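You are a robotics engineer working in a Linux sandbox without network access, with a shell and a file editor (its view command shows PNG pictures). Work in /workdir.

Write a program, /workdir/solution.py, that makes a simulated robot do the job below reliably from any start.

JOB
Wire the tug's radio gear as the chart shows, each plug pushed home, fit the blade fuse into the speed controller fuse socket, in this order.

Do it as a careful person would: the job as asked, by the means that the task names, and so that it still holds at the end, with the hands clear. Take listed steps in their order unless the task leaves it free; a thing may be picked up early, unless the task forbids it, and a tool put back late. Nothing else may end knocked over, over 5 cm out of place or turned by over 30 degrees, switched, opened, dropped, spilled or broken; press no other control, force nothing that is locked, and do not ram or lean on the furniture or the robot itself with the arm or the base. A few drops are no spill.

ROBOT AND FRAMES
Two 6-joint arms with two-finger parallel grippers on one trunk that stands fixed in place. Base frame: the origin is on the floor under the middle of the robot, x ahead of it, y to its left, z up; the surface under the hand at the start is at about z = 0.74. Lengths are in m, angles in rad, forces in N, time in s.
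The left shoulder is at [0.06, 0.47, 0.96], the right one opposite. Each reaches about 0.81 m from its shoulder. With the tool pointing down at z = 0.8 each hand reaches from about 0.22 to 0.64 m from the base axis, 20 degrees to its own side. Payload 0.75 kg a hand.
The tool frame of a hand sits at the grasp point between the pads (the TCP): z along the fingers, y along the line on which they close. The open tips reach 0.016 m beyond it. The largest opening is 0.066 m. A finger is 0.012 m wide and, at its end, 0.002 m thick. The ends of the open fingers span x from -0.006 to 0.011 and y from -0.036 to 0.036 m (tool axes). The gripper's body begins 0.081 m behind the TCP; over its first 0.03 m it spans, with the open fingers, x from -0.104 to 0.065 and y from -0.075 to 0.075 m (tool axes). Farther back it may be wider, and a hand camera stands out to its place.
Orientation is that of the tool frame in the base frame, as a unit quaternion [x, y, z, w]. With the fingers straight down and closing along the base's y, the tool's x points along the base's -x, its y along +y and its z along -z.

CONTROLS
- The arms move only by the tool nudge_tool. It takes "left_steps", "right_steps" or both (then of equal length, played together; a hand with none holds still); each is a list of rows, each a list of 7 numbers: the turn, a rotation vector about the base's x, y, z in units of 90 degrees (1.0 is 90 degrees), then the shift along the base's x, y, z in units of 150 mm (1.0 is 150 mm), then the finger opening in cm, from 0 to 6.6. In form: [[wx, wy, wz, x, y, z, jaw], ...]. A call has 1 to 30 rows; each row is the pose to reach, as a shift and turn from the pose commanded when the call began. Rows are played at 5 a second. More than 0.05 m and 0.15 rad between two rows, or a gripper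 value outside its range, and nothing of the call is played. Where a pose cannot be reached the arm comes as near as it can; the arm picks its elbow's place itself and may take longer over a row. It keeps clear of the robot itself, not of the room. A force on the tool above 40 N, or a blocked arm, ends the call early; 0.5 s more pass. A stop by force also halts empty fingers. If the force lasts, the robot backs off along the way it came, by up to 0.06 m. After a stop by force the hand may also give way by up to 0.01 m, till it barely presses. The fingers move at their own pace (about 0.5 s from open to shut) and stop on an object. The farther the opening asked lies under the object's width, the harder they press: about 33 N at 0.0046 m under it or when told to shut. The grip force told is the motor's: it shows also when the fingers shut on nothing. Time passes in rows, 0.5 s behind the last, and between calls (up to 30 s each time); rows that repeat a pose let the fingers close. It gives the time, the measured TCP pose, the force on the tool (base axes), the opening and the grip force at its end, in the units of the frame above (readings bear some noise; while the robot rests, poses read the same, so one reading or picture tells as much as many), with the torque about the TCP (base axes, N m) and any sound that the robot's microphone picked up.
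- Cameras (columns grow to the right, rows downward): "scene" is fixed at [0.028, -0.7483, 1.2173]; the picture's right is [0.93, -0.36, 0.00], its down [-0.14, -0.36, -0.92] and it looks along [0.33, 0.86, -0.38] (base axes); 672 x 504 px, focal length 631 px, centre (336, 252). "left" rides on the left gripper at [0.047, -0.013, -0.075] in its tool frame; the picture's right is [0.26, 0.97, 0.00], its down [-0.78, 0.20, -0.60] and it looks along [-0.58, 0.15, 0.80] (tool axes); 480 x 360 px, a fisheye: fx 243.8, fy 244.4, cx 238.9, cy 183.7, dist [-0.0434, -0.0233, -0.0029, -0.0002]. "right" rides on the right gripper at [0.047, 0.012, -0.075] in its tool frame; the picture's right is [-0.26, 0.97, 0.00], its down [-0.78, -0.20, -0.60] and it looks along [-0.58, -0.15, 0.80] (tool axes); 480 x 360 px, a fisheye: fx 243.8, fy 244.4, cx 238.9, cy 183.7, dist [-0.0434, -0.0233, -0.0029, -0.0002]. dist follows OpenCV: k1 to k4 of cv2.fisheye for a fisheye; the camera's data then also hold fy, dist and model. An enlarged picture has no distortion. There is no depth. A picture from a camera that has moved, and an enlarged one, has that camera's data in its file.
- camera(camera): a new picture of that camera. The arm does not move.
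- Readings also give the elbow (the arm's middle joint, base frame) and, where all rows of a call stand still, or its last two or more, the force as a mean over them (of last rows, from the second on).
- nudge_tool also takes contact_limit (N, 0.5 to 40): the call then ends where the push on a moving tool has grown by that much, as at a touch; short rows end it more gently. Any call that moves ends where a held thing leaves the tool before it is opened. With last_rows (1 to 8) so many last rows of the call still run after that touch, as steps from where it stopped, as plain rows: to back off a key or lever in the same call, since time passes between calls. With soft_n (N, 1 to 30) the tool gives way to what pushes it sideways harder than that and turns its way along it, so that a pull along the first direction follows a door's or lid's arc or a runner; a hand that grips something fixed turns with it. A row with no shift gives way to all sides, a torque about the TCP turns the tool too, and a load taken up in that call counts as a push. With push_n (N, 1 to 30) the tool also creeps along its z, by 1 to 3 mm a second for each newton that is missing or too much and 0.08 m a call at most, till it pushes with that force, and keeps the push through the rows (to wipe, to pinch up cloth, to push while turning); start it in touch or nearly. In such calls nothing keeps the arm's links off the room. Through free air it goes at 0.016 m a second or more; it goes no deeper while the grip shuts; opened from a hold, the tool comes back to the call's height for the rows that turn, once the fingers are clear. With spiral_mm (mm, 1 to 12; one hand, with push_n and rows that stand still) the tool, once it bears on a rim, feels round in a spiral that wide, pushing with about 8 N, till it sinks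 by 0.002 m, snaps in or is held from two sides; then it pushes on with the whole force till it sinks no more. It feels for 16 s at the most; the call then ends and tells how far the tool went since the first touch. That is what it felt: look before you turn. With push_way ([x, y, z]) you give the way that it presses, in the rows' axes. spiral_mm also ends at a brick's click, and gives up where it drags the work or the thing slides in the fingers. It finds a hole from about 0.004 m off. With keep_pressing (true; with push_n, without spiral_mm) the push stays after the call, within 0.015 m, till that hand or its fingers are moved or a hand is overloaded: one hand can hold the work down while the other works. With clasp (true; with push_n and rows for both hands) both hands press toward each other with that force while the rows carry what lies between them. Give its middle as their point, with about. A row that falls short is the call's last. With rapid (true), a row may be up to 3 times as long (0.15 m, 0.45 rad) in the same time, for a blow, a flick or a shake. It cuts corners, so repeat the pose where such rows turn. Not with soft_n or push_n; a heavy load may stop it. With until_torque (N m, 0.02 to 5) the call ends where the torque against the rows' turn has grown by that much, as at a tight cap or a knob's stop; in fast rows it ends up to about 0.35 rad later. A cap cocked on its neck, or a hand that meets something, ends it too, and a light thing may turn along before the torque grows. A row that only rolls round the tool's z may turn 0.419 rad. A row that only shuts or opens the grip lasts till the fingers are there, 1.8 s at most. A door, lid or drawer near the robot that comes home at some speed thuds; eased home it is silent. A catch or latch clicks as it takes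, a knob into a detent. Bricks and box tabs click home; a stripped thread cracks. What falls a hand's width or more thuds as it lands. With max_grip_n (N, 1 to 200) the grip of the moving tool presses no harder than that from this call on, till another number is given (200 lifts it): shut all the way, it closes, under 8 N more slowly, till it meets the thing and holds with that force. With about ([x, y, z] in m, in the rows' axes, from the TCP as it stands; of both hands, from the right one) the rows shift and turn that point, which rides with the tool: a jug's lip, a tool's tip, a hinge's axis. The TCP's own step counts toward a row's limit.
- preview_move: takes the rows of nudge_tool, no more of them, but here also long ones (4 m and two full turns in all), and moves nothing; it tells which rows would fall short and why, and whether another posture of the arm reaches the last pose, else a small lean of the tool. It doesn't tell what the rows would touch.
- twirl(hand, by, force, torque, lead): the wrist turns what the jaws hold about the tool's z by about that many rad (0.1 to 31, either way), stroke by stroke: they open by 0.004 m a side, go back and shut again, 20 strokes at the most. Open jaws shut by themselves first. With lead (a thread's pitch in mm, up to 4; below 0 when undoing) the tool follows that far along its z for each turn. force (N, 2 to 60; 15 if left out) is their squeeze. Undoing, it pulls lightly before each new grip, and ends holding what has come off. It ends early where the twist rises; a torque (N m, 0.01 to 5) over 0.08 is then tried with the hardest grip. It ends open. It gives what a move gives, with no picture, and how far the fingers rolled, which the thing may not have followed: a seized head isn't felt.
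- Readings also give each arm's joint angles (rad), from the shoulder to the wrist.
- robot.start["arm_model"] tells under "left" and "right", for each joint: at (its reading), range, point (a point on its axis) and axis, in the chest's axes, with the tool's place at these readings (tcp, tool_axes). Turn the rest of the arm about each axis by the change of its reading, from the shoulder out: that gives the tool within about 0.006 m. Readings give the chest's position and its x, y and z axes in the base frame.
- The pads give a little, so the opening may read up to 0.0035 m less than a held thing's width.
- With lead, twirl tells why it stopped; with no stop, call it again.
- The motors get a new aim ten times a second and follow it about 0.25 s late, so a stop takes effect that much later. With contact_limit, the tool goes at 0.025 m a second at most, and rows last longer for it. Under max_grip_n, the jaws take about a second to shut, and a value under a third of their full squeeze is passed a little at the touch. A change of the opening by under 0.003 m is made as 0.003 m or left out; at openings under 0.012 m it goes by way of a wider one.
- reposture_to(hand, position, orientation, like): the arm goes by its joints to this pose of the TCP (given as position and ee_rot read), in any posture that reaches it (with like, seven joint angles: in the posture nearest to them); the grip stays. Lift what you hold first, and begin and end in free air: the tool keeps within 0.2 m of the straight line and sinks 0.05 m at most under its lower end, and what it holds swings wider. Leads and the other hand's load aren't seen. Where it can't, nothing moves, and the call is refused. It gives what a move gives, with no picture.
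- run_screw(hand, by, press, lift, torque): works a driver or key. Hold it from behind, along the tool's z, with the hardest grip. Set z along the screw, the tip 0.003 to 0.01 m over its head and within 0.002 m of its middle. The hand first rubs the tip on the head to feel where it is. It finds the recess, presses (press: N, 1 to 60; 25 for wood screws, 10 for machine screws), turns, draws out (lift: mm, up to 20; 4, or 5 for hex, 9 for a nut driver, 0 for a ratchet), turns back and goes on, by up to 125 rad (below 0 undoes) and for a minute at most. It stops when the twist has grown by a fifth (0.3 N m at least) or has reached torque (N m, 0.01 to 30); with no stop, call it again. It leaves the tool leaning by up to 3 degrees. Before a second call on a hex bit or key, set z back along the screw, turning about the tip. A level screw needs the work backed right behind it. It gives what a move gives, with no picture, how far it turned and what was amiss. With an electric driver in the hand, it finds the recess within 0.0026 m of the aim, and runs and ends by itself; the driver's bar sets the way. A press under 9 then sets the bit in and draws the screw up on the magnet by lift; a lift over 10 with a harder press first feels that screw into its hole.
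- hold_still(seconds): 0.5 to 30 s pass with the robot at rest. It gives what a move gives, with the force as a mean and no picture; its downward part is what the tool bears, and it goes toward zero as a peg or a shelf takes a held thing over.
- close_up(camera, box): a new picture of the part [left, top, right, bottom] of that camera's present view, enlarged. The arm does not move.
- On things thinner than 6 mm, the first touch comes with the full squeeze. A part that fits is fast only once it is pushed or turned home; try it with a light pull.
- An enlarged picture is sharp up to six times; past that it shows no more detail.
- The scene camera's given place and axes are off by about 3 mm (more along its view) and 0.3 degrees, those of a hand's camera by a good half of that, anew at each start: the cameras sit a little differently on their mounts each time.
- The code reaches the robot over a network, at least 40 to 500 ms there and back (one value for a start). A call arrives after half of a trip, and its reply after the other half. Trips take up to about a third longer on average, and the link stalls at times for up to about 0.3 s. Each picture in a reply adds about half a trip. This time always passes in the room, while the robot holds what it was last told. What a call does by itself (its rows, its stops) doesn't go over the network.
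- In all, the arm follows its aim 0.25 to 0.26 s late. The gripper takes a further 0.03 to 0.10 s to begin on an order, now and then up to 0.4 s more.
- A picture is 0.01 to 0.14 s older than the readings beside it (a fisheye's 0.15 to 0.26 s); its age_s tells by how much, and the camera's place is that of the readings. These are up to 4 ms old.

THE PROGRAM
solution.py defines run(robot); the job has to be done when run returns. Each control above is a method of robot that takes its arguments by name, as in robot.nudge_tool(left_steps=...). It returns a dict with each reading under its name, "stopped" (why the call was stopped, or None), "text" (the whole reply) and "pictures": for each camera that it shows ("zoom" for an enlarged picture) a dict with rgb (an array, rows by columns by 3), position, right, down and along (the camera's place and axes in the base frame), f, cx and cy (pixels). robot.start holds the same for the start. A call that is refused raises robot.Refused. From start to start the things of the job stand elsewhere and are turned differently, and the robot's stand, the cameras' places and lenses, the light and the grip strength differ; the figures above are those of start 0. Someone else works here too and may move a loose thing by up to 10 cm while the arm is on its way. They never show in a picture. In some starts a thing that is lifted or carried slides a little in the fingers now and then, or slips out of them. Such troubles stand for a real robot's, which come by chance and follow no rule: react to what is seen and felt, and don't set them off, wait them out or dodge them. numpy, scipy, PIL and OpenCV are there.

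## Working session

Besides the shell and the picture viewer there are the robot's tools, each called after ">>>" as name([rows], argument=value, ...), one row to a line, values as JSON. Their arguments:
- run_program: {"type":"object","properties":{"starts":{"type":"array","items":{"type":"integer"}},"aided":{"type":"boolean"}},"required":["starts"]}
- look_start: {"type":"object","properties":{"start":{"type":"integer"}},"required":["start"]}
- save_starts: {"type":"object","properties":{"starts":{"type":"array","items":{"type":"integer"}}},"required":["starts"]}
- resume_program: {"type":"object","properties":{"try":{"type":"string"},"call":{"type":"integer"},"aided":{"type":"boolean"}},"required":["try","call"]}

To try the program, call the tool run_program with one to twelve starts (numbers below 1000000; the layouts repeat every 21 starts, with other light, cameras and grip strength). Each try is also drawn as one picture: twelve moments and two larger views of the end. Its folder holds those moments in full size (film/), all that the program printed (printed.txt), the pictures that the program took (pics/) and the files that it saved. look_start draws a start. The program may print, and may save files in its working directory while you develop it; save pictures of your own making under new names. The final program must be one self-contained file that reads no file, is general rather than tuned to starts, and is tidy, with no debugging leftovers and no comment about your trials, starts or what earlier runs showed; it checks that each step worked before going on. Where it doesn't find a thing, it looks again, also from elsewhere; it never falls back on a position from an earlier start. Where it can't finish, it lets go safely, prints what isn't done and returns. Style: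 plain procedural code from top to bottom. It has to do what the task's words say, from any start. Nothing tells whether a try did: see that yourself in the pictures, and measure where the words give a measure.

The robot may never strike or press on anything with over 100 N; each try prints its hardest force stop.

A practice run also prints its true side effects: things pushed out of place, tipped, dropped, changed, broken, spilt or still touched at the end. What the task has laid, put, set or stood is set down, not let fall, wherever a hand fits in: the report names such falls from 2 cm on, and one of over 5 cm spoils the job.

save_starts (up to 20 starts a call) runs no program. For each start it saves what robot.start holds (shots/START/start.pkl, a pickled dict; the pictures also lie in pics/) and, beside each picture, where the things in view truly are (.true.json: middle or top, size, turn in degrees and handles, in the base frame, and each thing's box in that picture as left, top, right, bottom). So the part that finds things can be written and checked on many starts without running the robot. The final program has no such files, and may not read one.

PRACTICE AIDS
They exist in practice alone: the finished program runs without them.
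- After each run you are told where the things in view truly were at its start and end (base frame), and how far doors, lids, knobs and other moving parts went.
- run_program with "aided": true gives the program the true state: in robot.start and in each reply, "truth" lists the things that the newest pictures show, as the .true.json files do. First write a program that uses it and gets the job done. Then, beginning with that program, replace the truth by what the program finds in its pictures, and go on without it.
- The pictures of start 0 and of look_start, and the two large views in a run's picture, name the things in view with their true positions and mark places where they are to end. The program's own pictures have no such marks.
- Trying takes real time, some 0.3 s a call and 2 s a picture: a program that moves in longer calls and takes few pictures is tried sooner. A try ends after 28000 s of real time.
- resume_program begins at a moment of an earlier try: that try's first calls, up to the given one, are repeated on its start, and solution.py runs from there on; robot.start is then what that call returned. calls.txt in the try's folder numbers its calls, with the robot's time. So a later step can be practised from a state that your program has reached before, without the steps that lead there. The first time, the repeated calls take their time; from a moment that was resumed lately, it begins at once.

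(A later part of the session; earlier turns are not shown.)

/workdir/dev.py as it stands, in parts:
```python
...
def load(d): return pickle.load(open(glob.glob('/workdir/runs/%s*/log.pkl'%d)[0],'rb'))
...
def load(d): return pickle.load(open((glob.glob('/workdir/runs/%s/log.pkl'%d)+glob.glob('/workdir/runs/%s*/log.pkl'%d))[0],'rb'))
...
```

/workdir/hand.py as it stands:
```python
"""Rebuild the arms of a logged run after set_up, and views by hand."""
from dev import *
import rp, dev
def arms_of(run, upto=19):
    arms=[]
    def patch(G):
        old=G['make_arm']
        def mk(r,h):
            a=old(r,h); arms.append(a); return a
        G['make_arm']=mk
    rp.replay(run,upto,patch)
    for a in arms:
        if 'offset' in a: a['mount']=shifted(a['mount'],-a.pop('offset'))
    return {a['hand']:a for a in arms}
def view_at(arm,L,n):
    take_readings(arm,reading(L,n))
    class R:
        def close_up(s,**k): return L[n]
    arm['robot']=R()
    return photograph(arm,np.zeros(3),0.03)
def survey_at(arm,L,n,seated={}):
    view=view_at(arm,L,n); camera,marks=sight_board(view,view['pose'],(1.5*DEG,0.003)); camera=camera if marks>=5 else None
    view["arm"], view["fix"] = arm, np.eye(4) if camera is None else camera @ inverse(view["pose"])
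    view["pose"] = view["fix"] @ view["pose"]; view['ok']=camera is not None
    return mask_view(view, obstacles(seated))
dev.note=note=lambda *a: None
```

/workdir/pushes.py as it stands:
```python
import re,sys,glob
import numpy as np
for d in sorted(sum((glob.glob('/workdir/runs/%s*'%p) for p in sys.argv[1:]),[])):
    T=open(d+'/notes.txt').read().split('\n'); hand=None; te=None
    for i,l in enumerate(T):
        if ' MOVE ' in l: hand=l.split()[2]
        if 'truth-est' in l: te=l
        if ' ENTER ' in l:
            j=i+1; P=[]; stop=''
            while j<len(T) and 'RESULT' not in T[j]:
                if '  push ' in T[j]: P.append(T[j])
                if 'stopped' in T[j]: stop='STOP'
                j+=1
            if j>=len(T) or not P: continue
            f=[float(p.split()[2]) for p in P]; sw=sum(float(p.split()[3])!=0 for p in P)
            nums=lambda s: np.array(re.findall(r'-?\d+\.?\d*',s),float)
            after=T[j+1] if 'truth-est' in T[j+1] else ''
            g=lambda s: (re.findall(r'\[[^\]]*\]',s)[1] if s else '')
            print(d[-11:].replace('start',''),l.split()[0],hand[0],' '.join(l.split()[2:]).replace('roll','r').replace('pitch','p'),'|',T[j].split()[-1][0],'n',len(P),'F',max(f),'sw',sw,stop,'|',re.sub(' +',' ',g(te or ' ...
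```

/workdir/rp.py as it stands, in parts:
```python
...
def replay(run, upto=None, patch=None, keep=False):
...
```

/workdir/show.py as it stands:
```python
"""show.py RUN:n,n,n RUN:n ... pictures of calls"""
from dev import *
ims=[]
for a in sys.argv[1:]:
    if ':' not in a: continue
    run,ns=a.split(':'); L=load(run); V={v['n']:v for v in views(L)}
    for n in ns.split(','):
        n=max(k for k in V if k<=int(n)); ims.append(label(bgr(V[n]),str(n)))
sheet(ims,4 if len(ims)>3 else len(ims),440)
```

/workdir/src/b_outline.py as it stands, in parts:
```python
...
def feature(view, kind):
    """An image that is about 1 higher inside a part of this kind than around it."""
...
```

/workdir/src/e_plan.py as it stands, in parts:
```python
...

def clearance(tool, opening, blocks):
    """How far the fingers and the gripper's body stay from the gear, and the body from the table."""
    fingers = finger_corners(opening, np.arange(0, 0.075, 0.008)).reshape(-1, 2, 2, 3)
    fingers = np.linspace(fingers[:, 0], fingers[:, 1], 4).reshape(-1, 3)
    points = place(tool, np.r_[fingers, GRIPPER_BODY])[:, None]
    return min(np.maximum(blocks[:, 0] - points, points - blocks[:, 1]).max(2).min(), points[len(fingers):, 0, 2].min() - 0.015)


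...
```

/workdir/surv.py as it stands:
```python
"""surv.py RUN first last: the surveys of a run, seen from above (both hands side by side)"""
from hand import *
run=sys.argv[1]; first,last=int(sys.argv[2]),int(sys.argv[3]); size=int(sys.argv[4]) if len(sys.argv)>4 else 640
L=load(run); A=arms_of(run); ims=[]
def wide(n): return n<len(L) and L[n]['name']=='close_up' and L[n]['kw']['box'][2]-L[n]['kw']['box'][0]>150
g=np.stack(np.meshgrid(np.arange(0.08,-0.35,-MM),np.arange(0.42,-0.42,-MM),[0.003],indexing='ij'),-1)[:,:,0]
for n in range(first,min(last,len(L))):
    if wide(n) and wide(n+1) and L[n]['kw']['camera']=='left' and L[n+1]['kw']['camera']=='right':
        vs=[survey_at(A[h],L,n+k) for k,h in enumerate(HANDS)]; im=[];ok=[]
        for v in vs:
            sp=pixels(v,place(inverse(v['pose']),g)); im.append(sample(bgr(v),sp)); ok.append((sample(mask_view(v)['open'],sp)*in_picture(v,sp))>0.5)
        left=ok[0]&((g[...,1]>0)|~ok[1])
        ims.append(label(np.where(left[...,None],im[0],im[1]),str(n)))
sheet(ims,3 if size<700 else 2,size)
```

>>> run_program(starts=[3,17,31,32,35,36,37,41,30,22], aided=true)

```text
start 3: the program ran to its end; ended at 831 s after 530 calls; force stops 0; side effects: none; picture: runs/031_start3/film.png
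truly, at the start (base frame, m): red lead middle [0.385, 0.035, 0.743]; red plug middle [0.384, 0.166, 0.747], turned -2.0 degrees; red plug middle [0.386, -0.097, 0.747], turned -19.0 degrees; yellow lead middle [0.329, -0.068, 0.743]; yellow plug middle [0.271, 0.102, 0.747], turned 14.0 degrees; yellow plug middle [0.385, -0.239, 0.747], turned -166.0 degrees; blue lead middle [0.448, -0.123, 0.743]; blue plug middle [0.426, 0.025, 0.746], turned -171.0 degrees; blue plug middle [0.468, -0.27, 0.746], turned 8.0 degrees; green lead middle [0.338, -0.114, 0.744]; green plug middle [0.34, 0.065, 0.746], turned 7.0 degrees; green plug middle [0.344, -0.293, 0.746], turned -175.0 degrees; blade fuse middle [0.481, 0.084, 0.744], turned 2.0 degrees; propeller nozzle middle [0.315, -0.41, 0.758], turned -90.0 degrees
truly, at the end (base frame, m): red lead middle [0.428, 0.15, 0.77]; red plug middle [0.501, 0.18, 0.782], turned -90.0 degrees; red plug middle [0.501, 0.113, 0.782], turned 88.0 degrees; yellow lead middle [0.417, 0.169, 0.766]; yellow plug middle [0.501, 0.245, 0.782], turned -89.0 degrees; yellow plug middle [0.501, 0.068, 0.782], turned 91.0 degrees; blue lead middle [0.425, -0.037, 0.768]; blue plug middle [0.503, 0.023, 0.782], turned 91.0 degrees; blue plug middle [0.503, -0.103, 0.782], turned 90.0 degrees; green lead middle [0.416, -0.14, 0.767]; green plug middle [0.503, -0.058, 0.782], turned -83.0 degrees; green plug middle [0.503, -0.235, 0.782], turned -90.0 degrees; blade fuse middle [0.555, 0.035, 0.815], turned 90.0 degrees
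All eight plugs and the fuse are home.

start 17: the program ran to its end; ended at 944 s after 679 calls; force stops 1, the hardest at 40 N; side effects: none; picture: runs/031_start17/film.png
truly, at the start (base frame, m): red lead middle [0.376, 0.037, 0.743]; red plug middle [0.409, 0.165, 0.747], turned -18.0 degrees; red plug middle [0.342, -0.09, 0.747], turned -32.0 degrees; yellow lead middle [0.307, -0.039, 0.743]; yellow plug middle [0.257, 0.135, 0.747], turned 14.0 degrees; yellow plug middle [0.355, -0.214, 0.747], turned -32.0 degrees; blue lead middle [0.389, -0.162, 0.743]; blue plug middle [0.398, -0.013, 0.746], turned 177.0 degrees; blue plug middle [0.378, -0.31, 0.746], turned -4.0 degrees; green lead middle [0.318, -0.137, 0.744]; green plug middle [0.317, 0.041, 0.746], turned -1.0 degrees; green plug middle [0.324, -0.316, 0.746], turned -178.0 degrees; blade fuse middle [0.351, 0.142, 0.744], turned -48.0 degrees; propeller nozzle middle [0.315, -0.51, 0.758], turned -90.0 degrees; new propeller middle [0.455, -0.5, 0.757], turned -90.0 degrees
truly, at the end (base frame, m): red lead middle [0.428, 0.051, 0.773]; red plug middle [0.501, 0.08, 0.782], turned -72.0 degrees; red plug middle [0.5, 0.013, 0.783], turned -98.0 degrees; yellow lead middle [0.44, 0.055, 0.791]; yellow plug middle [0.501, 0.145, 0.782], turned 87.0 degrees; yellow plug middle [0.501, -0.032, 0.783], turned 89.0 degrees; blue lead middle [0.426, -0.135, 0.766]; blue plug middle [0.503, -0.077, 0.782], turned 92.0 degrees; blue plug middle [0.503, -0.203, 0.782], turned 89.0 degrees; green lead middle [0.417, -0.24, 0.765]; green plug middle [0.503, -0.158, 0.782], turned 12.0 degrees; green plug middle [0.503, -0.335, 0.782], turned -91.0 degrees; blade fuse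 middle [0.555, -0.065, 0.815], turned 90.0 degrees
All eight plugs and the fuse are home.

start 31: the program ran to its end; ended at 1033 s after 551 calls; force stops 0; side effects: none; picture: runs/031_start31/film.png
truly, at the start (base frame, m): red lead middle [0.37, -0.055, 0.743]; red plug middle [0.377, 0.077, 0.747], turned -5.0 degrees; red plug middle [0.364, -0.186, 0.747], turned -22.0 degrees; yellow lead middle [0.241, 0.101, 0.743]; yellow plug middle [0.222, 0.282, 0.747], turned -1.0 degrees; yellow plug middle [0.261, -0.08, 0.747], turned 2.0 degrees; blue lead middle [0.422, -0.145, 0.743]; blue plug middle [0.432, 0.004, 0.746], turned 176.0 degrees; blue plug middle [0.41, -0.293, 0.746], turned -5.0 degrees; green lead middle [0.304, -0.074, 0.743]; green plug middle [0.308, 0.105, 0.746], turned -2.0 degrees; green plug middle [0.302, -0.253, 0.746], turned 180.0 degrees; blade fuse middle [0.35, 0.18, 0.744], turned 117.0 degrees
truly, at the end (base frame, m): red lead middle [0.427, 0.094, 0.777]; red plug middle [0.501, 0.13, 0.783], turned 91.0 degrees; red plug middle [0.501, 0.063, 0.782], turned 94.0 degrees; yellow lead middle [0.414, 0.109, 0.762]; yellow plug middle [0.501, 0.195, 0.782], turned 90.0 degrees; yellow plug middle [0.501, 0.018, 0.782], turned -95.0 degrees; blue lead middle [0.426, -0.085, 0.769]; blue plug middle [0.503, -0.027, 0.782], turned -91.0 degrees; blue plug middle [0.503, -0.153, 0.782], turned -88.0 degrees; green lead middle [0.417, -0.191, 0.765]; green plug middle [0.503, -0.108, 0.782], turned -89.0 degrees; green plug middle [0.503, -0.285, 0.782], turned -90.0 degrees; blade fuse middle [0.555, -0.015, 0.815], turned 90.0 degrees
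All eight plugs and the fuse are home.

start 32: the program ran to its end; ended at 827 s after 543 calls; force stops 0; side effects: none; picture: runs/031_start32/film.png
truly, at the start (base frame, m): red lead middle [0.357, 0.019, 0.743]; red plug middle [0.365, 0.151, 0.747], turned -7.0 degrees; red plug middle [0.349, -0.112, 0.747], turned -20.0 degrees; yellow lead middle [0.319, -0.099, 0.743]; yellow plug middle [0.268, 0.075, 0.747], turned 15.0 degrees; yellow plug middle [0.39, -0.266, 0.747], turned -150.0 degrees; blue lead middle [0.467, -0.19, 0.743]; blue plug middle [0.447, -0.043, 0.746], turned -172.0 degrees; blue plug middle [0.484, -0.338, 0.746], turned 7.0 degrees; green lead middle [0.347, -0.221, 0.744]; green plug middle [0.341, -0.046, 0.747], turned -9.0 degrees; green plug middle [0.387, -0.394, 0.746], turned -165.0 degrees; blade fuse middle [0.444, 0.043, 0.744], turned -113.0 degrees; wiring chart middle [0.73, 0.01, 0.873], turned -92.0 degrees; propeller nozzle middle [0.315, -0.46, 0.758], turned -90.0 degrees
truly, at the end (base frame, m): red lead middle [0.428, 0.098, 0.771]; red plug middle [0.5, 0.13, 0.783], turned 78.0 degrees; red plug middle [0.501, 0.062, 0.782], turned 87.0 degrees; yellow lead middle [0.414, 0.108, 0.762]; yellow plug middle [0.5, 0.195, 0.783], turned 80.0 degrees; yellow plug middle [0.501, 0.018, 0.782], turned 147.0 degrees; blue lead middle [0.426, -0.086, 0.767]; blue plug middle [0.503, -0.027, 0.782], turned -91.0 degrees; blue plug middle [0.503, -0.153, 0.782], turned 91.0 degrees; green lead middle [0.416, -0.192, 0.766]; green plug middle [0.503, -0.108, 0.782], turned 88.0 degrees; green plug middle [0.503, -0.285, 0.782], turned 90.0 degrees; blade fuse middle [0.555, -0.015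, 0.815], turned 90.0 degrees
All eight plugs and the fuse are home.

start 35: the program ran to its end; ended at 783 s after 556 calls; force stops 0; side effects: none; picture: runs/031_start35/film.png
truly, at the start (base frame, m): red lead middle [0.479, 0.162, 0.743]; red plug middle [0.475, 0.294, 0.747], turned -1.0 degrees; red plug middle [0.484, 0.031, 0.747], turned -18.0 degrees; yellow lead middle [0.291, 0.117, 0.743]; yellow plug middle [0.297, 0.298, 0.747], turned -9.0 degrees; yellow plug middle [0.285, -0.065, 0.747], turned -5.0 degrees; blue lead middle [0.409, -0.063, 0.743]; blue plug middle [0.446, 0.081, 0.746], turned 166.0 degrees; blue plug middle [0.372, -0.207, 0.746], turned -15.0 degrees; green lead middle [0.324, -0.095, 0.743]; green plug middle [0.329, 0.084, 0.746], turned -2.0 degrees; green plug middle [0.322, -0.274, 0.746], turned 179.0 degrees; blade fuse middle [0.432, 0.149, 0.744], turned 82.0 degrees; propeller nozzle middle [0.315, -0.41, 0.758], turned -90.0 degrees; new propeller middle [0.455, -0.4, 0.757], turned -90.0 degrees
truly, at the end (base frame, m): red lead middle [0.429, 0.156, 0.772]; red plug middle [0.5, 0.18, 0.783], turned 68.0 degrees; red plug middle [0.5, 0.113, 0.783], turned -93.0 degrees; yellow lead middle [0.414, 0.161, 0.764]; yellow plug middle [0.501, 0.245, 0.782], turned -87.0 degrees; yellow plug middle [0.501, 0.068, 0.783], turned 123.0 degrees; blue lead middle [0.426, -0.034, 0.769]; blue plug middle [0.503, 0.023, 0.782], turned 88.0 degrees; blue plug middle [0.503, -0.103, 0.782], turned -91.0 degrees; green lead middle [0.417, -0.141, 0.765]; green plug middle [0.503, -0.058, 0.782], turned -88.0 degrees; green plug middle [0.503, -0.235, 0.782], turned -90.0 degrees; blade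 fuse middle [0.555, 0.035, 0.815], turned 90.0 degrees
All eight plugs and the fuse are home.

start 36: the program ran to its end; ended at 898 s after 552 calls; force stops 0; side effects: none; picture: runs/031_start36/film.png
truly, at the start (base frame, m): red lead middle [0.395, -0.001, 0.743]; red plug middle [0.399, 0.131, 0.747], turned -4.0 degrees; red plug middle [0.391, -0.132, 0.747], turned -21.0 degrees; yellow lead middle [0.256, 0.113, 0.743]; yellow plug middle [0.232, 0.293, 0.747], turned 1.0 degrees; yellow plug middle [0.28, -0.067, 0.747], turned 4.0 degrees; blue lead middle [0.459, -0.033, 0.743]; blue plug middle [0.483, 0.114, 0.746], turned 171.0 degrees; blue plug middle [0.435, -0.18, 0.746], turned -10.0 degrees; green lead middle [0.324, -0.101, 0.743]; green plug middle [0.31, 0.078, 0.746], turned 4.0 degrees; green plug middle [0.34, -0.279, 0.746], turned -175.0 degrees; blade fuse middle [0.382, 0.207, 0.744], turned 172.0 degrees
truly, at the end (base frame, m): red lead middle [0.429, 0.155, 0.773]; red plug middle [0.501, 0.18, 0.782], turned 90.0 degrees; red plug middle [0.501, 0.113, 0.782], turned -92.0 degrees; yellow lead middle [0.414, 0.16, 0.763]; yellow plug middle [0.501, 0.245, 0.782], turned 91.0 degrees; yellow plug middle [0.5, 0.068, 0.783], turned -152.0 degrees; blue lead middle [0.426, -0.034, 0.769]; blue plug middle [0.503, 0.023, 0.782], turned 89.0 degrees; blue plug middle [0.503, -0.103, 0.782], turned 91.0 degrees; green lead middle [0.416, -0.141, 0.766]; green plug middle [0.503, -0.058, 0.782], turned -87.0 degrees; green plug middle [0.503, -0.235, 0.782], turned -91.0 degrees; blade fuse middle [0.555, 0.035, 0.815], turned 90.0 degrees
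All eight plugs and the fuse are home.

start 37: the program ran to its end; ended at 872 s after 573 calls; force stops 0; side effects: none; picture: runs/031_start37/film.png
truly, at the start (base frame, m): red lead middle [0.388, 0.193, 0.743]; red plug middle [0.415, 0.321, 0.747], turned -14.0 degrees; red plug middle [0.361, 0.064, 0.747], turned -32.0 degrees; yellow lead middle [0.377, 0.005, 0.743]; yellow plug middle [0.4, 0.186, 0.747], turned -15.0 degrees; yellow plug middle [0.354, -0.175, 0.747], turned -11.0 degrees; blue lead middle [0.457, -0.05, 0.743]; blue plug middle [0.467, 0.099, 0.746], turned 176.0 degrees; blue plug middle [0.445, -0.198, 0.746], turned -5.0 degrees; green lead middle [0.309, -0.059, 0.743]; green plug middle [0.314, 0.12, 0.746], turned -2.0 degrees; green plug middle [0.305, -0.238, 0.746], turned 179.0 degrees; blade fuse middle [0.398, -0.02, 0.744], turned -8.0 degrees; propeller nozzle middle [0.315, -0.41, 0.758], turned -90.0 degrees; new propeller middle [0.455, -0.4, 0.757], turned -90.0 degrees
truly, at the end (base frame, m): red lead middle [0.428, 0.149, 0.772]; red plug middle [0.501, 0.18, 0.782], turned 83.0 degrees; red plug middle [0.5, 0.112, 0.783], turned 96.0 degrees; yellow lead middle [0.421, 0.171, 0.763]; yellow plug middle [0.501, 0.068, 0.782], turned 92.0 degrees; yellow plug middle [0.501, 0.245, 0.782], turned 90.0 degrees; blue lead middle [0.426, -0.035, 0.767]; blue plug middle [0.503, 0.023, 0.782], turned 91.0 degrees; blue plug middle [0.503, -0.103, 0.782], turned 91.0 degrees; green lead middle [0.416, -0.14, 0.766]; green plug middle [0.503, -0.058, 0.782], turned -78.0 degrees; green plug middle [0.503, -0.235, 0.782], turned -93.0 degrees; blade fuse middle [0.555, 0.035, 0.815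], turned 90.0 degrees
All eight plugs and the fuse are home.

start 41: the program ran to its end; ended at 873 s after 579 calls; force stops 1, the hardest at 40 N; side effects: none; picture: runs/031_start41/film.png
truly, at the start (base frame, m): red lead middle [0.367, -0.009, 0.743]; red plug middle [0.381, 0.122, 0.747], turned -9.0 degrees; red plug middle [0.353, -0.14, 0.747], turned -26.0 degrees; yellow lead middle [0.297, 0.161, 0.743]; yellow plug middle [0.349, 0.335, 0.747], turned -24.0 degrees; yellow plug middle [0.245, -0.013, 0.747], turned -20.0 degrees; blue lead middle [0.42, -0.027, 0.743]; blue plug middle [0.421, 0.122, 0.746], turned 180.0 degrees; blue plug middle [0.417, -0.176, 0.746], turned -1.0 degrees; green lead middle [0.29, 0.002, 0.743]; green plug middle [0.334, 0.176, 0.746], turned -15.0 degrees; green plug middle [0.247, -0.172, 0.746], turned 167.0 degrees; blade fuse middle [0.462, -0.094, 0.744], turned 68.0 degrees
truly, at the end (base frame, m): red lead middle [0.43, 0.13, 0.782]; red plug middle [0.501, 0.18, 0.782], turned -90.0 degrees; red plug middle [0.5, 0.113, 0.783], turned -82.0 degrees; yellow lead middle [0.414, 0.161, 0.764]; yellow plug middle [0.501, 0.245, 0.782], turned -88.0 degrees; yellow plug middle [0.5, 0.068, 0.783], turned -95.0 degrees; blue lead middle [0.426, -0.035, 0.767]; blue plug middle [0.503, 0.023, 0.782], turned 90.0 degrees; blue plug middle [0.503, -0.103, 0.782], turned 90.0 degrees; green lead middle [0.418, -0.134, 0.767]; green plug middle [0.503, -0.058, 0.782], turned 90.0 degrees; green plug middle [0.503, -0.235, 0.782], turned 90.0 degrees; blade fuse middle [0.555, 0.036, 0.815], turned 90.0 degrees
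All eight plugs and the fuse are home.

start 30: the program ran to its end; ended at 995 s after 687 calls; force stops 1, the hardest at 40 N; side effects: none; picture: runs/031_start30/film.png
truly, at the start (base frame, m): red lead middle [0.356, -0.099, 0.743]; red plug middle [0.358, 0.032, 0.747], turned -6.0 degrees; red plug middle [0.379, -0.229, 0.747], turned -163.0 degrees; yellow lead middle [0.305, -0.186, 0.743]; yellow plug middle [0.247, -0.016, 0.747], turned -168.0 degrees; yellow plug middle [0.369, -0.355, 0.747], turned 19.0 degrees; blue lead middle [0.447, -0.129, 0.743]; blue plug middle [0.452, 0.02, 0.746], turned 178.0 degrees; blue plug middle [0.44, -0.278, 0.746], turned -3.0 degrees; green lead middle [0.297, -0.153, 0.744]; green plug middle [0.315, 0.025, 0.746], turned -3.0 degrees; green plug middle [0.293, -0.332, 0.746], turned -172.0 degrees; blade fuse middle [0.429, 0.159, 0.744], turned 13.0 degrees; propeller nozzle middle [0.315, -0.51, 0.758], turned -90.0 degrees
truly, at the end (base frame, m): red lead middle [0.427, 0.048, 0.778]; red plug middle [0.5, 0.08, 0.783], turned 90.0 degrees; red plug middle [0.501, 0.013, 0.782], turned 93.0 degrees; yellow lead middle [0.414, 0.064, 0.764]; yellow plug middle [0.5, 0.145, 0.783], turned 79.0 degrees; yellow plug middle [0.501, -0.032, 0.782], turned 91.0 degrees; blue lead middle [0.426, -0.133, 0.768]; blue plug middle [0.503, -0.077, 0.782], turned 89.0 degrees; blue plug middle [0.503, -0.203, 0.782], turned 88.0 degrees; green lead middle [0.416, -0.241, 0.768]; green plug middle [0.503, -0.158, 0.782], turned 88.0 degrees; green plug middle [0.503, -0.335, 0.782], turned 91.0 degrees; blade fuse middle [0.555, -0.065, 0.815], turned 90.0 degrees
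All eight plugs and the fuse are home.

start 22: the program ran to its end; ended at 953 s after 664 calls; force stops 0; side effects: none; picture: runs/031_start22/film.png
truly, at the start (base frame, m): red lead middle [0.418, 0.146, 0.743]; red plug middle [0.369, 0.267, 0.747], turned -160.0 degrees; red plug middle [0.472, 0.026, 0.747], turned 22.0 degrees; yellow lead middle [0.232, 0.087, 0.743]; yellow plug middle [0.214, 0.268, 0.747], turned -1.0 degrees; yellow plug middle [0.251, -0.094, 0.747], turned 2.0 degrees; blue lead middle [0.44, 0.073, 0.744]; blue plug middle [0.395, 0.216, 0.746], turned 26.0 degrees; blue plug middle [0.466, -0.073, 0.746], turned -172.0 degrees; green lead middle [0.428, 0.17, 0.745]; green plug middle [0.439, 0.348, 0.746], turned -3.0 degrees; green plug middle [0.415, -0.009, 0.746], turned 177.0 degrees; blade fuse middle [0.313, 0.34, 0.744], turned -58.0 degrees; propeller nozzle middle [0.315, -0.31, 0.758], turned -90.0 degrees; new propeller middle [0.455, -0.3, 0.757], turned -90.0 degrees
truly, at the end (base frame, m): red lead middle [0.433, 0.234, 0.768]; red plug middle [0.501, 0.28, 0.782], turned -90.0 degrees; red plug middle [0.501, 0.213, 0.782], turned -89.0 degrees; yellow lead middle [0.413, 0.255, 0.764]; yellow plug middle [0.501, 0.345, 0.782], turned 83.0 degrees; yellow plug middle [0.5, 0.168, 0.782], turned 93.0 degrees; blue lead middle [0.426, 0.063, 0.767]; blue plug middle [0.503, 0.123, 0.782], turned -91.0 degrees; blue plug middle [0.503, -0.003, 0.782], turned -89.0 degrees; green lead middle [0.419, -0.036, 0.764]; green plug middle [0.503, 0.042, 0.782], turned 88.0 degrees; green plug middle [0.503, -0.135, 0.782], turned 90.0 degrees; blade fuse middle [0.555, 0.135, 0.815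], turned 90.0 degrees; propeller nozzle middle [0.315, -0.31, 0.758], turned -90.0 degrees
All eight plugs and the fuse are home.
```

```bash
cd /workdir; for s in 3 17 31 32 35 36 37 41 30 22; do echo "== $s"; ./ev 031_start$s 100 | grep -v "MOVE [a-z]* [a-z]* \[[^]]*\] [A-Za-z][A-Za-z0-9 ]* -\?[0-9.]* $\|SEATED\|grip\|^real\|MOVE [a-z]* orange .*0\.3[46]"; done; cat final.py
```

```text
== 3
[519]   marks right 6
== 17
[425] MOVE right cable [-0.0812  0.0426] [-0.185  0.09 ] -2.4 
[434]    <434> stopped in row 6 (right hand): the force on the tool passed its limit at 40 N (the re
[493] inspect MOTOR 3.0 0.0
[498] inspect MOTOR 3.0 0.0
[503] inspect MOTOR 3.0 0.0
[508] inspect MOTOR 2.7 0.0
[512] MOVE right cable [-0.1261  0.0375] [-0.21  0.19] -1.3 
[540] LOST 0.0137
[549] inspect MOTOR 3.0 0.0
== 31
[21] NOT TAKEN gone
[470] MOVE left orange [0.0172 0.3368] [-0.21  0.19] -8.0 
== 32
[452] inspect BATT 1.0 0.63
[459] MOVE left orange [0.0222 0.3375] [-0.185  0.09 ] -8.2 
[532]   marks right 6
== 35
[22] NOT TAKEN gone
[545]   marks right 6
== 36
[183] RESULT red BATT False
== 37
[221] MOVE right yellow [-0.1608 -0.1812] [-0.085  0.09 ] -6.4 
== 41
[363] MOVE left cable [-0.1459  0.0611] [-0.21   0.015] 3.2 
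== 30
[429] NOT TAKEN no hold
[436] inspect motor IN 3.0 0.0
[491] RESULT yellow motor IN False
[541] RESULT yellow motor IN False
[587] MOVE left orange [0.0135 0.3365] [-0.185  0.24 ] -8.9 
[591] NOT TAKEN gone
[597] MOVE left orange [0.0133 0.3364] [-0.185  0.24 ] -8.9 
[676]   marks right 6
== 22
[205] MOVE left cable [-0.1462 -0.0708] [-0.16  0.04] -4.4 
[278] MOVE left cable [-0.2809  0.1548] [-0.085  0.14 ] -3.8 
[348] MOVE left cable [-0.0629 -0.0159] [-0.235 -0.035] 0.037 
[371] MOVE left cable [-0.1453  0.0777] [-0.235  0.09 ] 3.2 
[387] MOVE left cable [-0.214  -0.0325] [-0.16   0.015] 2.7 
[471] MOVE left cable [-0.148  -0.0016] [-0.21  -0.035] 3.3 
[490] MOVE left cable [-0.2129  0.1012] [-0.235  0.19 ] 3.6 
"""Build the final solution.py from src: the notes and probes are left out."""
import glob, re, ast
text = "".join(open(f).read() for f in sorted(glob.glob('/workdir/src/*.py')))
text = "\n".join(l for l in text.split("\n") if not re.match(r"\s*(note|probe)\(", l))
ast.parse(text)
open('/workdir/solution.py', 'w').write(text)
tree = ast.parse(text)
defined = {n.name for n in tree.body if isinstance(n, ast.FunctionDef)} | {t.id for n in tree.body if isinstance(n, ast.Assign) for x in n.targets for t in ast.walk(x) if isinstance(t, ast.Name)}
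used = {n.id for n in ast.walk(tree) if isinstance(n, ast.Name) and isinstance(n.ctx, ast.Load)}
print(len(text.split("\n")), "lines; unused:", defined - used, "; longest", max(map(len, text.split("\n"))))
import builtins, symtable
def walk(t):
    for s in t.get_symbols():
        if s.is_global() and s.is_referenced() and s.get_name() not in defined and not hasattr(builtins, s.get_name()) and s.get_name() not in ('np','cv2','itertools','Image','ImageDraw','ImageFont','least_squares','Rotation'):
            print("UNDEFINED", s.get_name(), "in", t.get_name())
        if t.get_type().name.lower() == 'function' and s.is_local() and not s.is_referenced() and not s.is_free() and s.get_name() != '_' and not any(s.get_name() in [q.get_name() for q in c.get_symbols()] for c in t.get_children()):
            print("unused local", s.get_name(), "in", t.get_name())
    for c in t.get_children(): walk(c)
walk(symtable.symtable(text, 's', 'exec'))
```

```bash
cd /workdir && ./ev 031_start17 150 | sed -n '8,40p'; grep SURVEY runs/031_start17/notes.txt | cut -c1-220 | sed -n '7,20p'; ./py surv.py 031_start17 250 600 2>&1 | tail -3
```

```text
[319] MOVE right green [-0.1873  0.0284] CH1 3.1 
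[370] MOVE right yellow [-0.157   0.1005] MOTOR 4.6 
[425] MOVE right cable [-0.0812  0.0426] [-0.185  0.09 ] -2.4 
[434]    <434> stopped in row 6 (right hand): the force on the tool passed its limit at 40 N (the readings are from after the stop); the commanded pos
[443] MOVE left yellow [-0.1268  0.0896] motor IN -8.1 
[493] inspect MOTOR 3.0 0.0
[498] inspect MOTOR 3.0 0.0
[503] inspect MOTOR 3.0 0.0
[508] inspect MOTOR 2.7 0.0
[512] MOVE right cable [-0.1261  0.0375] [-0.21  0.19] -1.3 
[529] MOVE right yellow [-0.2089  0.1197] MOTOR -3.8 
[540] LOST 0.0137
[549] inspect MOTOR 3.0 0.0
[551] MOVE right yellow [-0.1578  0.0665] MOTOR -4.7 
[602] MOVE right orange [ 0.0226 -0.3623] [-0.135 -0.26 ] -9.2 
[621] MOVE right orange [-0.1347 -0.2573] fuse -11.5 
[679] SEATED 9 {'fuse': 'orange', 'MOTOR': 'yellow', 'motor IN': 'yellow', 'battery OUT': 'red', 'BATT': 'red', 'CH2': 'blue', 'SIGNAL': 'blue', 'serv
real 1336 s
[319] SURVEY {'yellow'} [('yellow', [-255.0, 236.0], 106), ('yellow', [-151.0, -113.0], -71), ('green', [-187.0, 28.0], 95), ('orange', [23.0, -362.0], 43)]
[370] SURVEY set() [('yellow', [-147.0, -105.0], -148), ('yellow', [-157.0, 100.0], 130), ('orange', [24.0, -362.0], 44)]
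[425] SURVEY set() [('yellow', [-147.0, -104.0], -148), ('orange', [23.0, -362.0], -137)]
[443] SURVEY set() [('yellow', [-164.0, -128.0], -103), ('yellow', [-127.0, 90.0], -36), ('orange', [23.0, -362.0], 44)]
[512] SURVEY {'yellow'} [('yellow', [-159.0, -9.0], -121), ('orange', [22.0, -362.0], 44)]
[529] SURVEY set() [('yellow', [-209.0, 120.0], -57), ('orange', [24.0, -363.0], 44)]
[551] SURVEY set() [('yellow', [-158.0, 66.0], -44), ('orange', [24.0, -362.0], 43)]
[602] SURVEY set() [('orange', [23.0, -362.0], -137)]
[621] SURVEY set() [('orange', [-135.0, -257.0], 44)]
```

View /workdir/tmp/a.png

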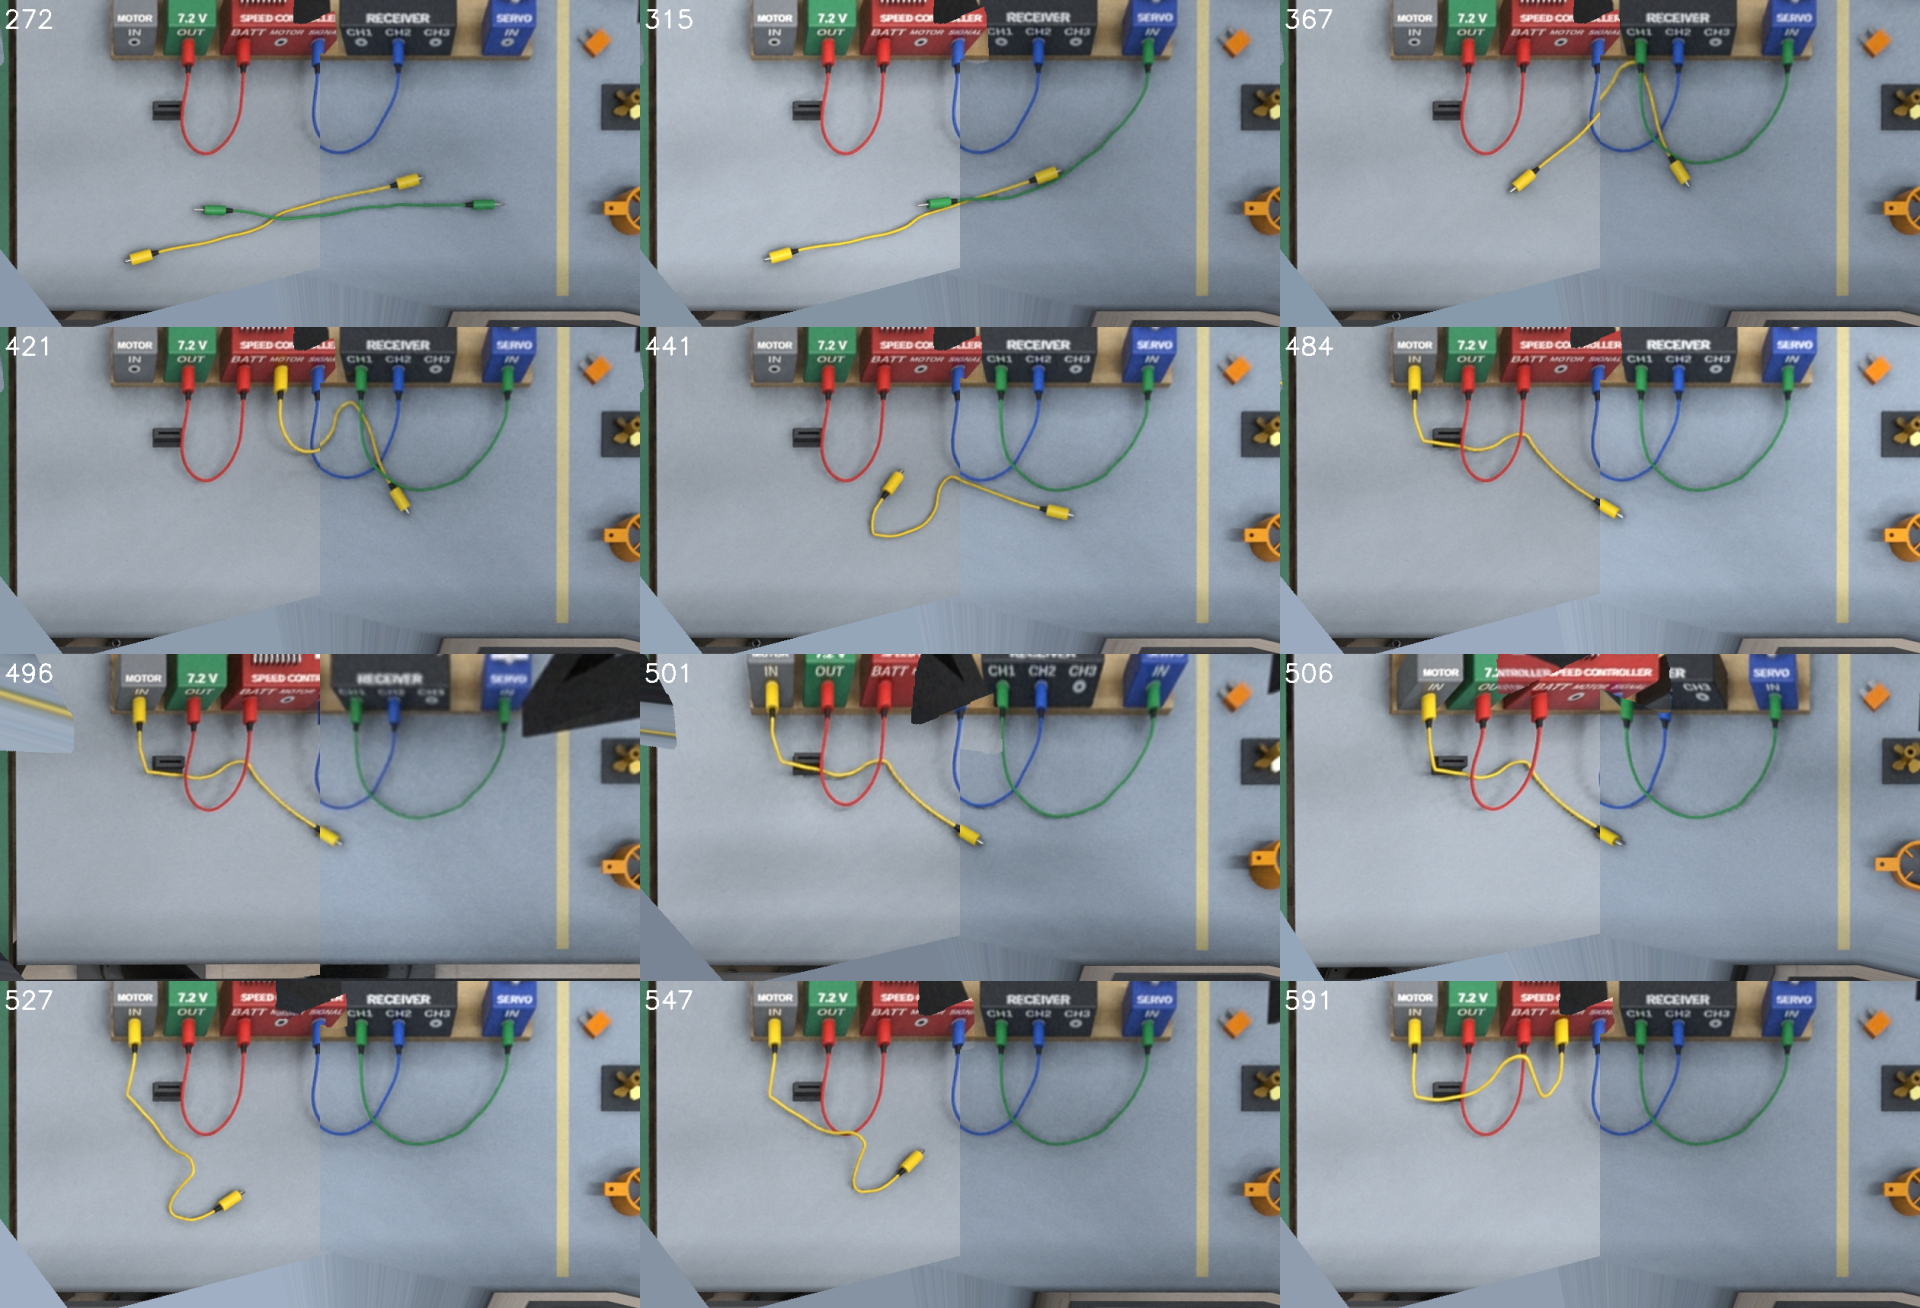

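```bash
cd /workdir && sed -n '/^\[529\] MOVE/,/^\[549\]/p' runs/031_start17/notes.txt | grep -v land | cut -c1-150; sed -n '/^\[42[0-9]\] MOVE/,/^\[597\]/p' runs/031_start30/notes.txt | grep -v "land\|push" | cut -c1-150; python3 pushes.py 031 | awk '$0 ~ /\| F/' | cut -c1-130;  ./py show.py 031_start17:531,533,540 031_start30:423,425,434,463,591
```

```text
[529] MOVE right yellow [-0.2089  0.1197] MOTOR -3.8 
[531] again [1.1 1.9 4.1] [ 0.  -3.  -0.1] 0.0086 1.0
[531] grip 1.7 pitch 4 inset 2.0 open 0.027 width 0.015 lean 0.0
[533] again [-0.3 -1.7 -1.8] [-0.      0.4208  0.201 ] 0.0068 0.9873
[535] down [-0.4 -0.2 -1.5]
[536] shut 0.0137
[540]   held [ 0.  -2.8 -0.1] [ 0.2 -0.1 -2.1] 0.8101
[540] LOST 0.0137
[547]   marks left 14
[548]   marks right 8
[549] inspect MOTOR 3.0 0.0
[422] MOVE left yellow [-0.2961  0.1199] motor IN -4.2 
[425] again [-0.9  1.8 -6.3] [-0.   4.5  1.7] -0.0001 0.9873
[425] grip 3.8 pitch 20 inset 2.0 open 0.027 width 0.015 lean 30.0
[427] again [ 1.7  0.7 -0.3] [-0.     -0.4383 -0.1725] -0.0005 0.9859
[428] down [-0.2  1.9 -4.7]
[429] shut 0.0
[429] NOT TAKEN no hold
[434]   marks left 11
[435]   marks right 11
[436] inspect motor IN 3.0 0.0
[437] fuses [([14.0, 336.0, 3.0], np.float64(0.85), 0.195)]
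[437] SURVEY set() [('yellow', [-300.0, 119.0], 113), ('orange', [14.0, 336.0], -180)]
[437] MOVE left yellow [-0.2997  0.1188] motor IN -3.7 
[440] again [ 1.   2.3 -4.4] [-0.   3.2  1.9] -0.0005 1.0
[440] grip 4.3 pitch 20 inset 2.0 open 0.027 width 0.015 lean 30.0
[442] again [ 1.4 -0.5 -0.1] [-0.     -0.4247 -0.2964] -0.0007 1.0
[447] down [-1.   2.2 -2.1]
[448] shut 0.0136
[453]   held [-0.      0.3891 -0.5071] [ 1.4  0.2 -2.4] 0.8101
[454]   socket [-3.7 -0.6  0.7] 0.9861
[454]     truth-est [-1.3 -0.5  1. ] at [-40. 240.  39.] tilt 90 est 89.7
[457]   held [-0.     -0.3954 -0.1324] [ 0.5436  0.1193 -0.4263] 0.7975
[458]   socket [-0.8148 -0.2843  0.0447] 0.9792
[458]     truth-est [-2.2 -1.   1.5] at [-47. 238.  43.] tilt 90 est 90.2
[460]   held [-0.     -0.1719 -0.0741] [ 0.0201  0.0113 -0.0612] 0.8101
[461]   socket [1.  0.6 0.1] 0.8958
[461]     truth-est [-2.2 -0.5  1. ] at [-34. 244.  43.] tilt 90 est 90.1
[462] ENTER yellow motor IN roll 0.0 pitch 19.8
[491] RESULT yellow motor IN False
[491]     truth-est [-8.4 -0.6  0.5] at [-19. 243.  44.] tilt 85 est 89.6
[494]   held [0.  4.1 0.9] [-4.9  0.1 -0.8] 0.8228
[495]   socket [-0.2124 -0.4324  0.1979] 0.9861
[495]     truth-est [-2.2 -0.2  1.5] at [-51. 241.  44.] tilt 85 est 86.2
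[501]   held [0.     0.1816 0.2423] [-0.1145  0.0396  0.0741] 0.8228
[502]   socket [-2.5 -0.8  1. ] 0.5903
[502]     truth-est [-3.4 -0.7  1.9] at [-31. 244.  45.] tilt 90 est 90.0
[507]   held [-0.     -0.0092  0.0158] [ 0.0437  0.0151 -0.0439] 0.8354
[508]   socket [ 0.7188  0.0906 -0.852 ] 0.7778
[508]     truth-est [-2.7 -0.4  1.9] at [-34. 244.  45.] tilt 90 est 90.1
[513] ENTER yellow motor IN roll 0.0 pitch 24.1
[541] RESULT yellow motor IN False
[541]     truth-est [-7.2 -1.5  1.2] at [-18. 243.  42.] tilt 89 est 89.7
[544]   held [ 0.  -1.2  1.3] [-3.2  0.  -0.2] 0.8481
[545]   socket [ 0.6972  0.0955 -0.6606] 0.9861
[545]     truth-est [-2.5 -0.4  1.1] at [-53. 240.  44.] tilt 90 est 91.1
[547]   held [-0.  -1.1 -1.4] [-0.1653 -0.0618  0.2509] 0.8608
[548]   socket [0.2483 0.6536 0.8841] 0.8819
[548]     truth-est [-2.9 -0.8  1.3] at [-34. 243.  43.] tilt 91 est 90.8
[550] ENTER yellow motor IN roll 0.0 pitch 21.9
[571]    <571> None ['heard: snap']
[573] RESULT yellow motor IN True
[573]     truth-est [-4.7 -0.4  2. ] at [-15. 245.  43.] tilt 88 est 89.7
[577]   marks left 11
[578]   marks right 11
[579] inspect motor IN 0.1 1.0
[580] inspect CH2 0.3 0.99
[581] inspect SIGNAL 0.2 0.99
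[582] inspect BATT -0.1 0.59
[583] inspect battery OUT 0.2 1.0
[584] inspect CH1 0.2 0.99
[585] inspect servo IN 0.2 0.99
[586] inspect MOTOR 0.2 0.92
[587] fuses [([14.0, 336.0, 3.0], np.float64(0.84), 0.196)]
[587] SURVEY set() [('orange', [14.0, 336.0], -180)]
[587] MOVE left orange [0.0135 0.3365] [-0.185  0.24 ] -8.9 
[591] again [-0.4 -1.7  1.4] [ 1.6 -0.6 -0.2] 0.0042 0.4146
[591] NOT TAKEN gone
[595]   marks left 10
[596]   marks right 11
[597] fuses [([13.0, 336.0, 3.0], np.float64(0.84), 0.195)]
031_30 [462] l yellow motor IN r 0.0 p 19.8 | F n 27 F 17.0 sw 10  | [-2.2 -0.5 1. ] [-8.4 -0.6 0.5] tilt 85 est 89.6
031_30 [513] l yellow motor IN r 0.0 p 24.1 | F n 26 F 16.5 sw 5  | [-2.7 -0.4 1.9] [-7.2 -1.5 1.2] tilt 89 est 89.7
031_36 [171] l red BATT r 0.0 p 23.2 | F n 10 F 11.2 sw 0  | [ 0.4 0.5 -1.6] [-0.2 0.2 -2.4] tilt 81 est 89.8
```

View /workdir/tmp/a.png

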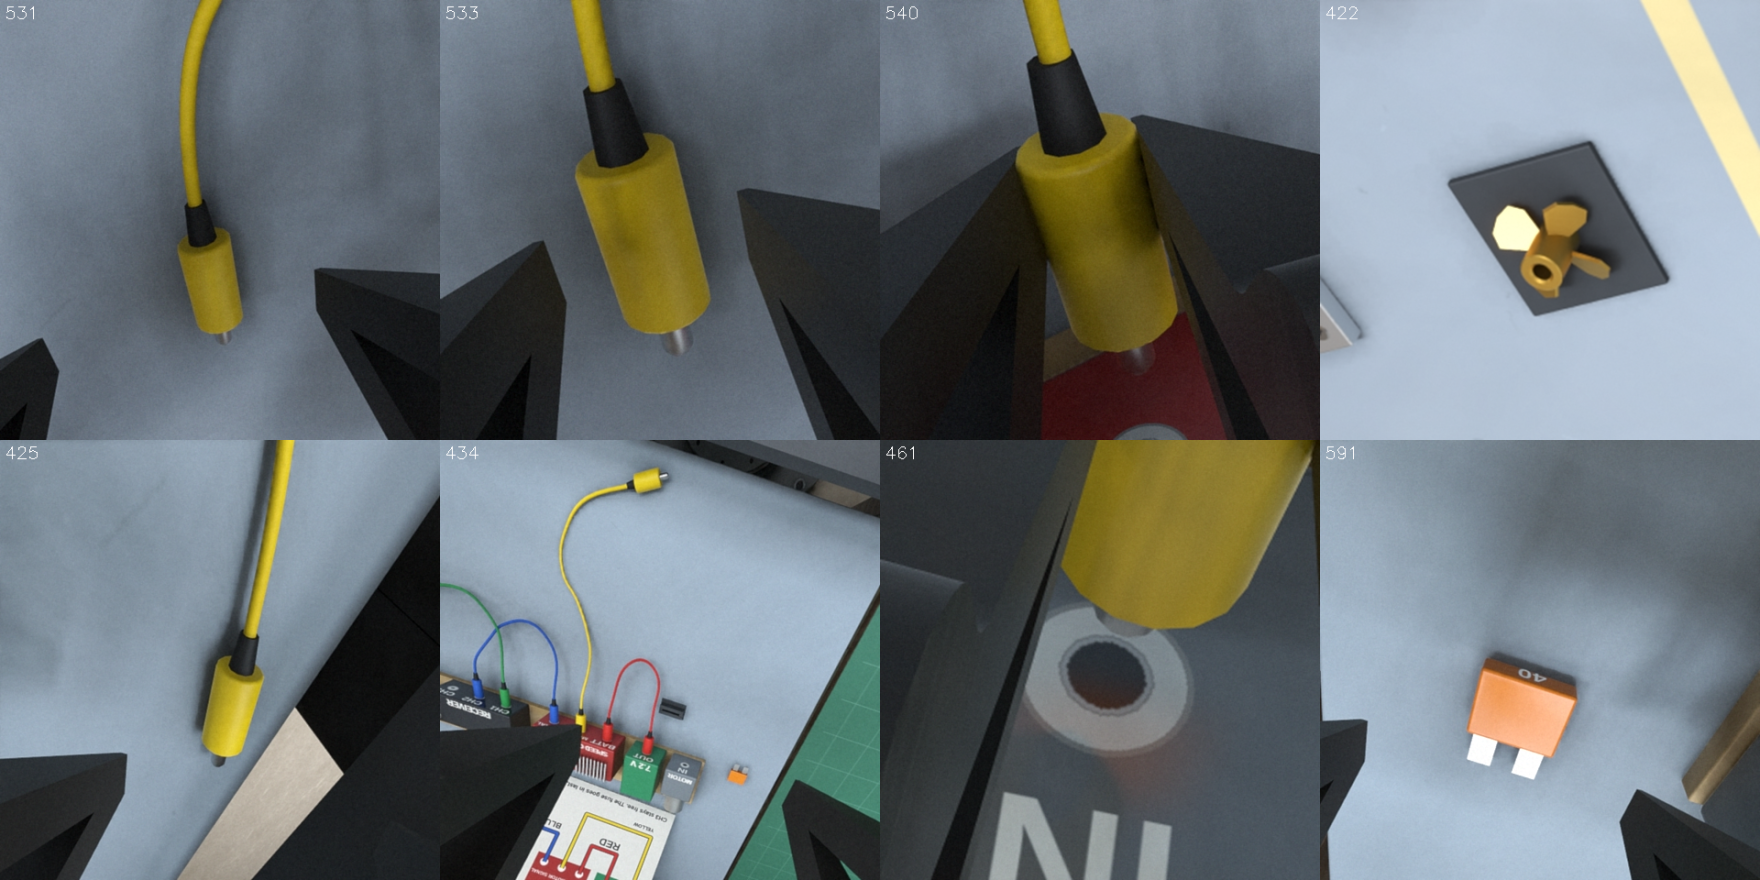

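```bash
cd /workdir && cat > t29.py <<'E'
from hand import *
def patch(G):
    old=G['clearance']
    def c(tool,opening,blocks):
        r=old(tool,opening,blocks)
        if blocks is G['BLOCKS']: 
            print(len(G['LOG'])-1,round(r*1000,1),end='; ')
            if r<0.001: print(np.round(tool,3),[round(old(tool,opening,b[None])*1000,1) for b in blocks])
        return r
    G['clearance']=c
rp.replay('031_start17',545,patch)
L=load('031_start30'); A=arms_of('031_start30')
v=view_at(A['left'],L,591); h,w=v['image'].shape[:2]
for y in range(int(h*.5),int(h*.72),int(h*.03)):
    p=v['image'][y,int(w*.46)]; print(y,v['rgb'][y,int(w*.46)],cv2.cvtColor(p[None,None],cv2.COLOR_RGB2HSV).ravel().round(2),feature(v,'orange')[y,int(w*.46)])
E
./py t29.py
```

```text
52 14.8; 56 14.6; 108 9.1; 111 9.1; 117 9.9; 168 10.9; 175 10.9; 180 10.9; 228 10.3; 233 10.3; 288 9.7; 292 9.6; 333 11.8; 338 11.8; 384 16.3; 391 16.1; 455 11.2; 458 11.2; 540 0.3; [[-1.    -0.002  0.021 -0.019]
 [ 0.007  0.92   0.391  0.063]
 [-0.02   0.391 -0.92   0.053]
 [ 0.     0.     0.     1.   ]] [np.float64(19.9), np.float64(81.8), np.float64(71.9), np.float64(0.3), np.float64(28.1), np.float64(81.8), np.float64(20.2), np.float64(81.8)]
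240 [77 81 88] [ 3.24  0.05 86.08] 0.0
254 [124 118 116] [ 21.72   0.24 140.19] 0.0
268 [253 178 126] [ 22.41   0.6  280.34] 0.062493693
282 [250 170 114] [ 22.67   0.63 278.44] 0.28700343
296 [252 173 120] [ 22.27   0.61 278.76] 0.035684936
310 [253 177 128] [ 21.9    0.58 279.03] 0.0
324 [255 187 144] [ 21.37   0.54 283.29] 0.0
338 [255 253 246] [ 28.33   0.22 282.99] 0.0
```

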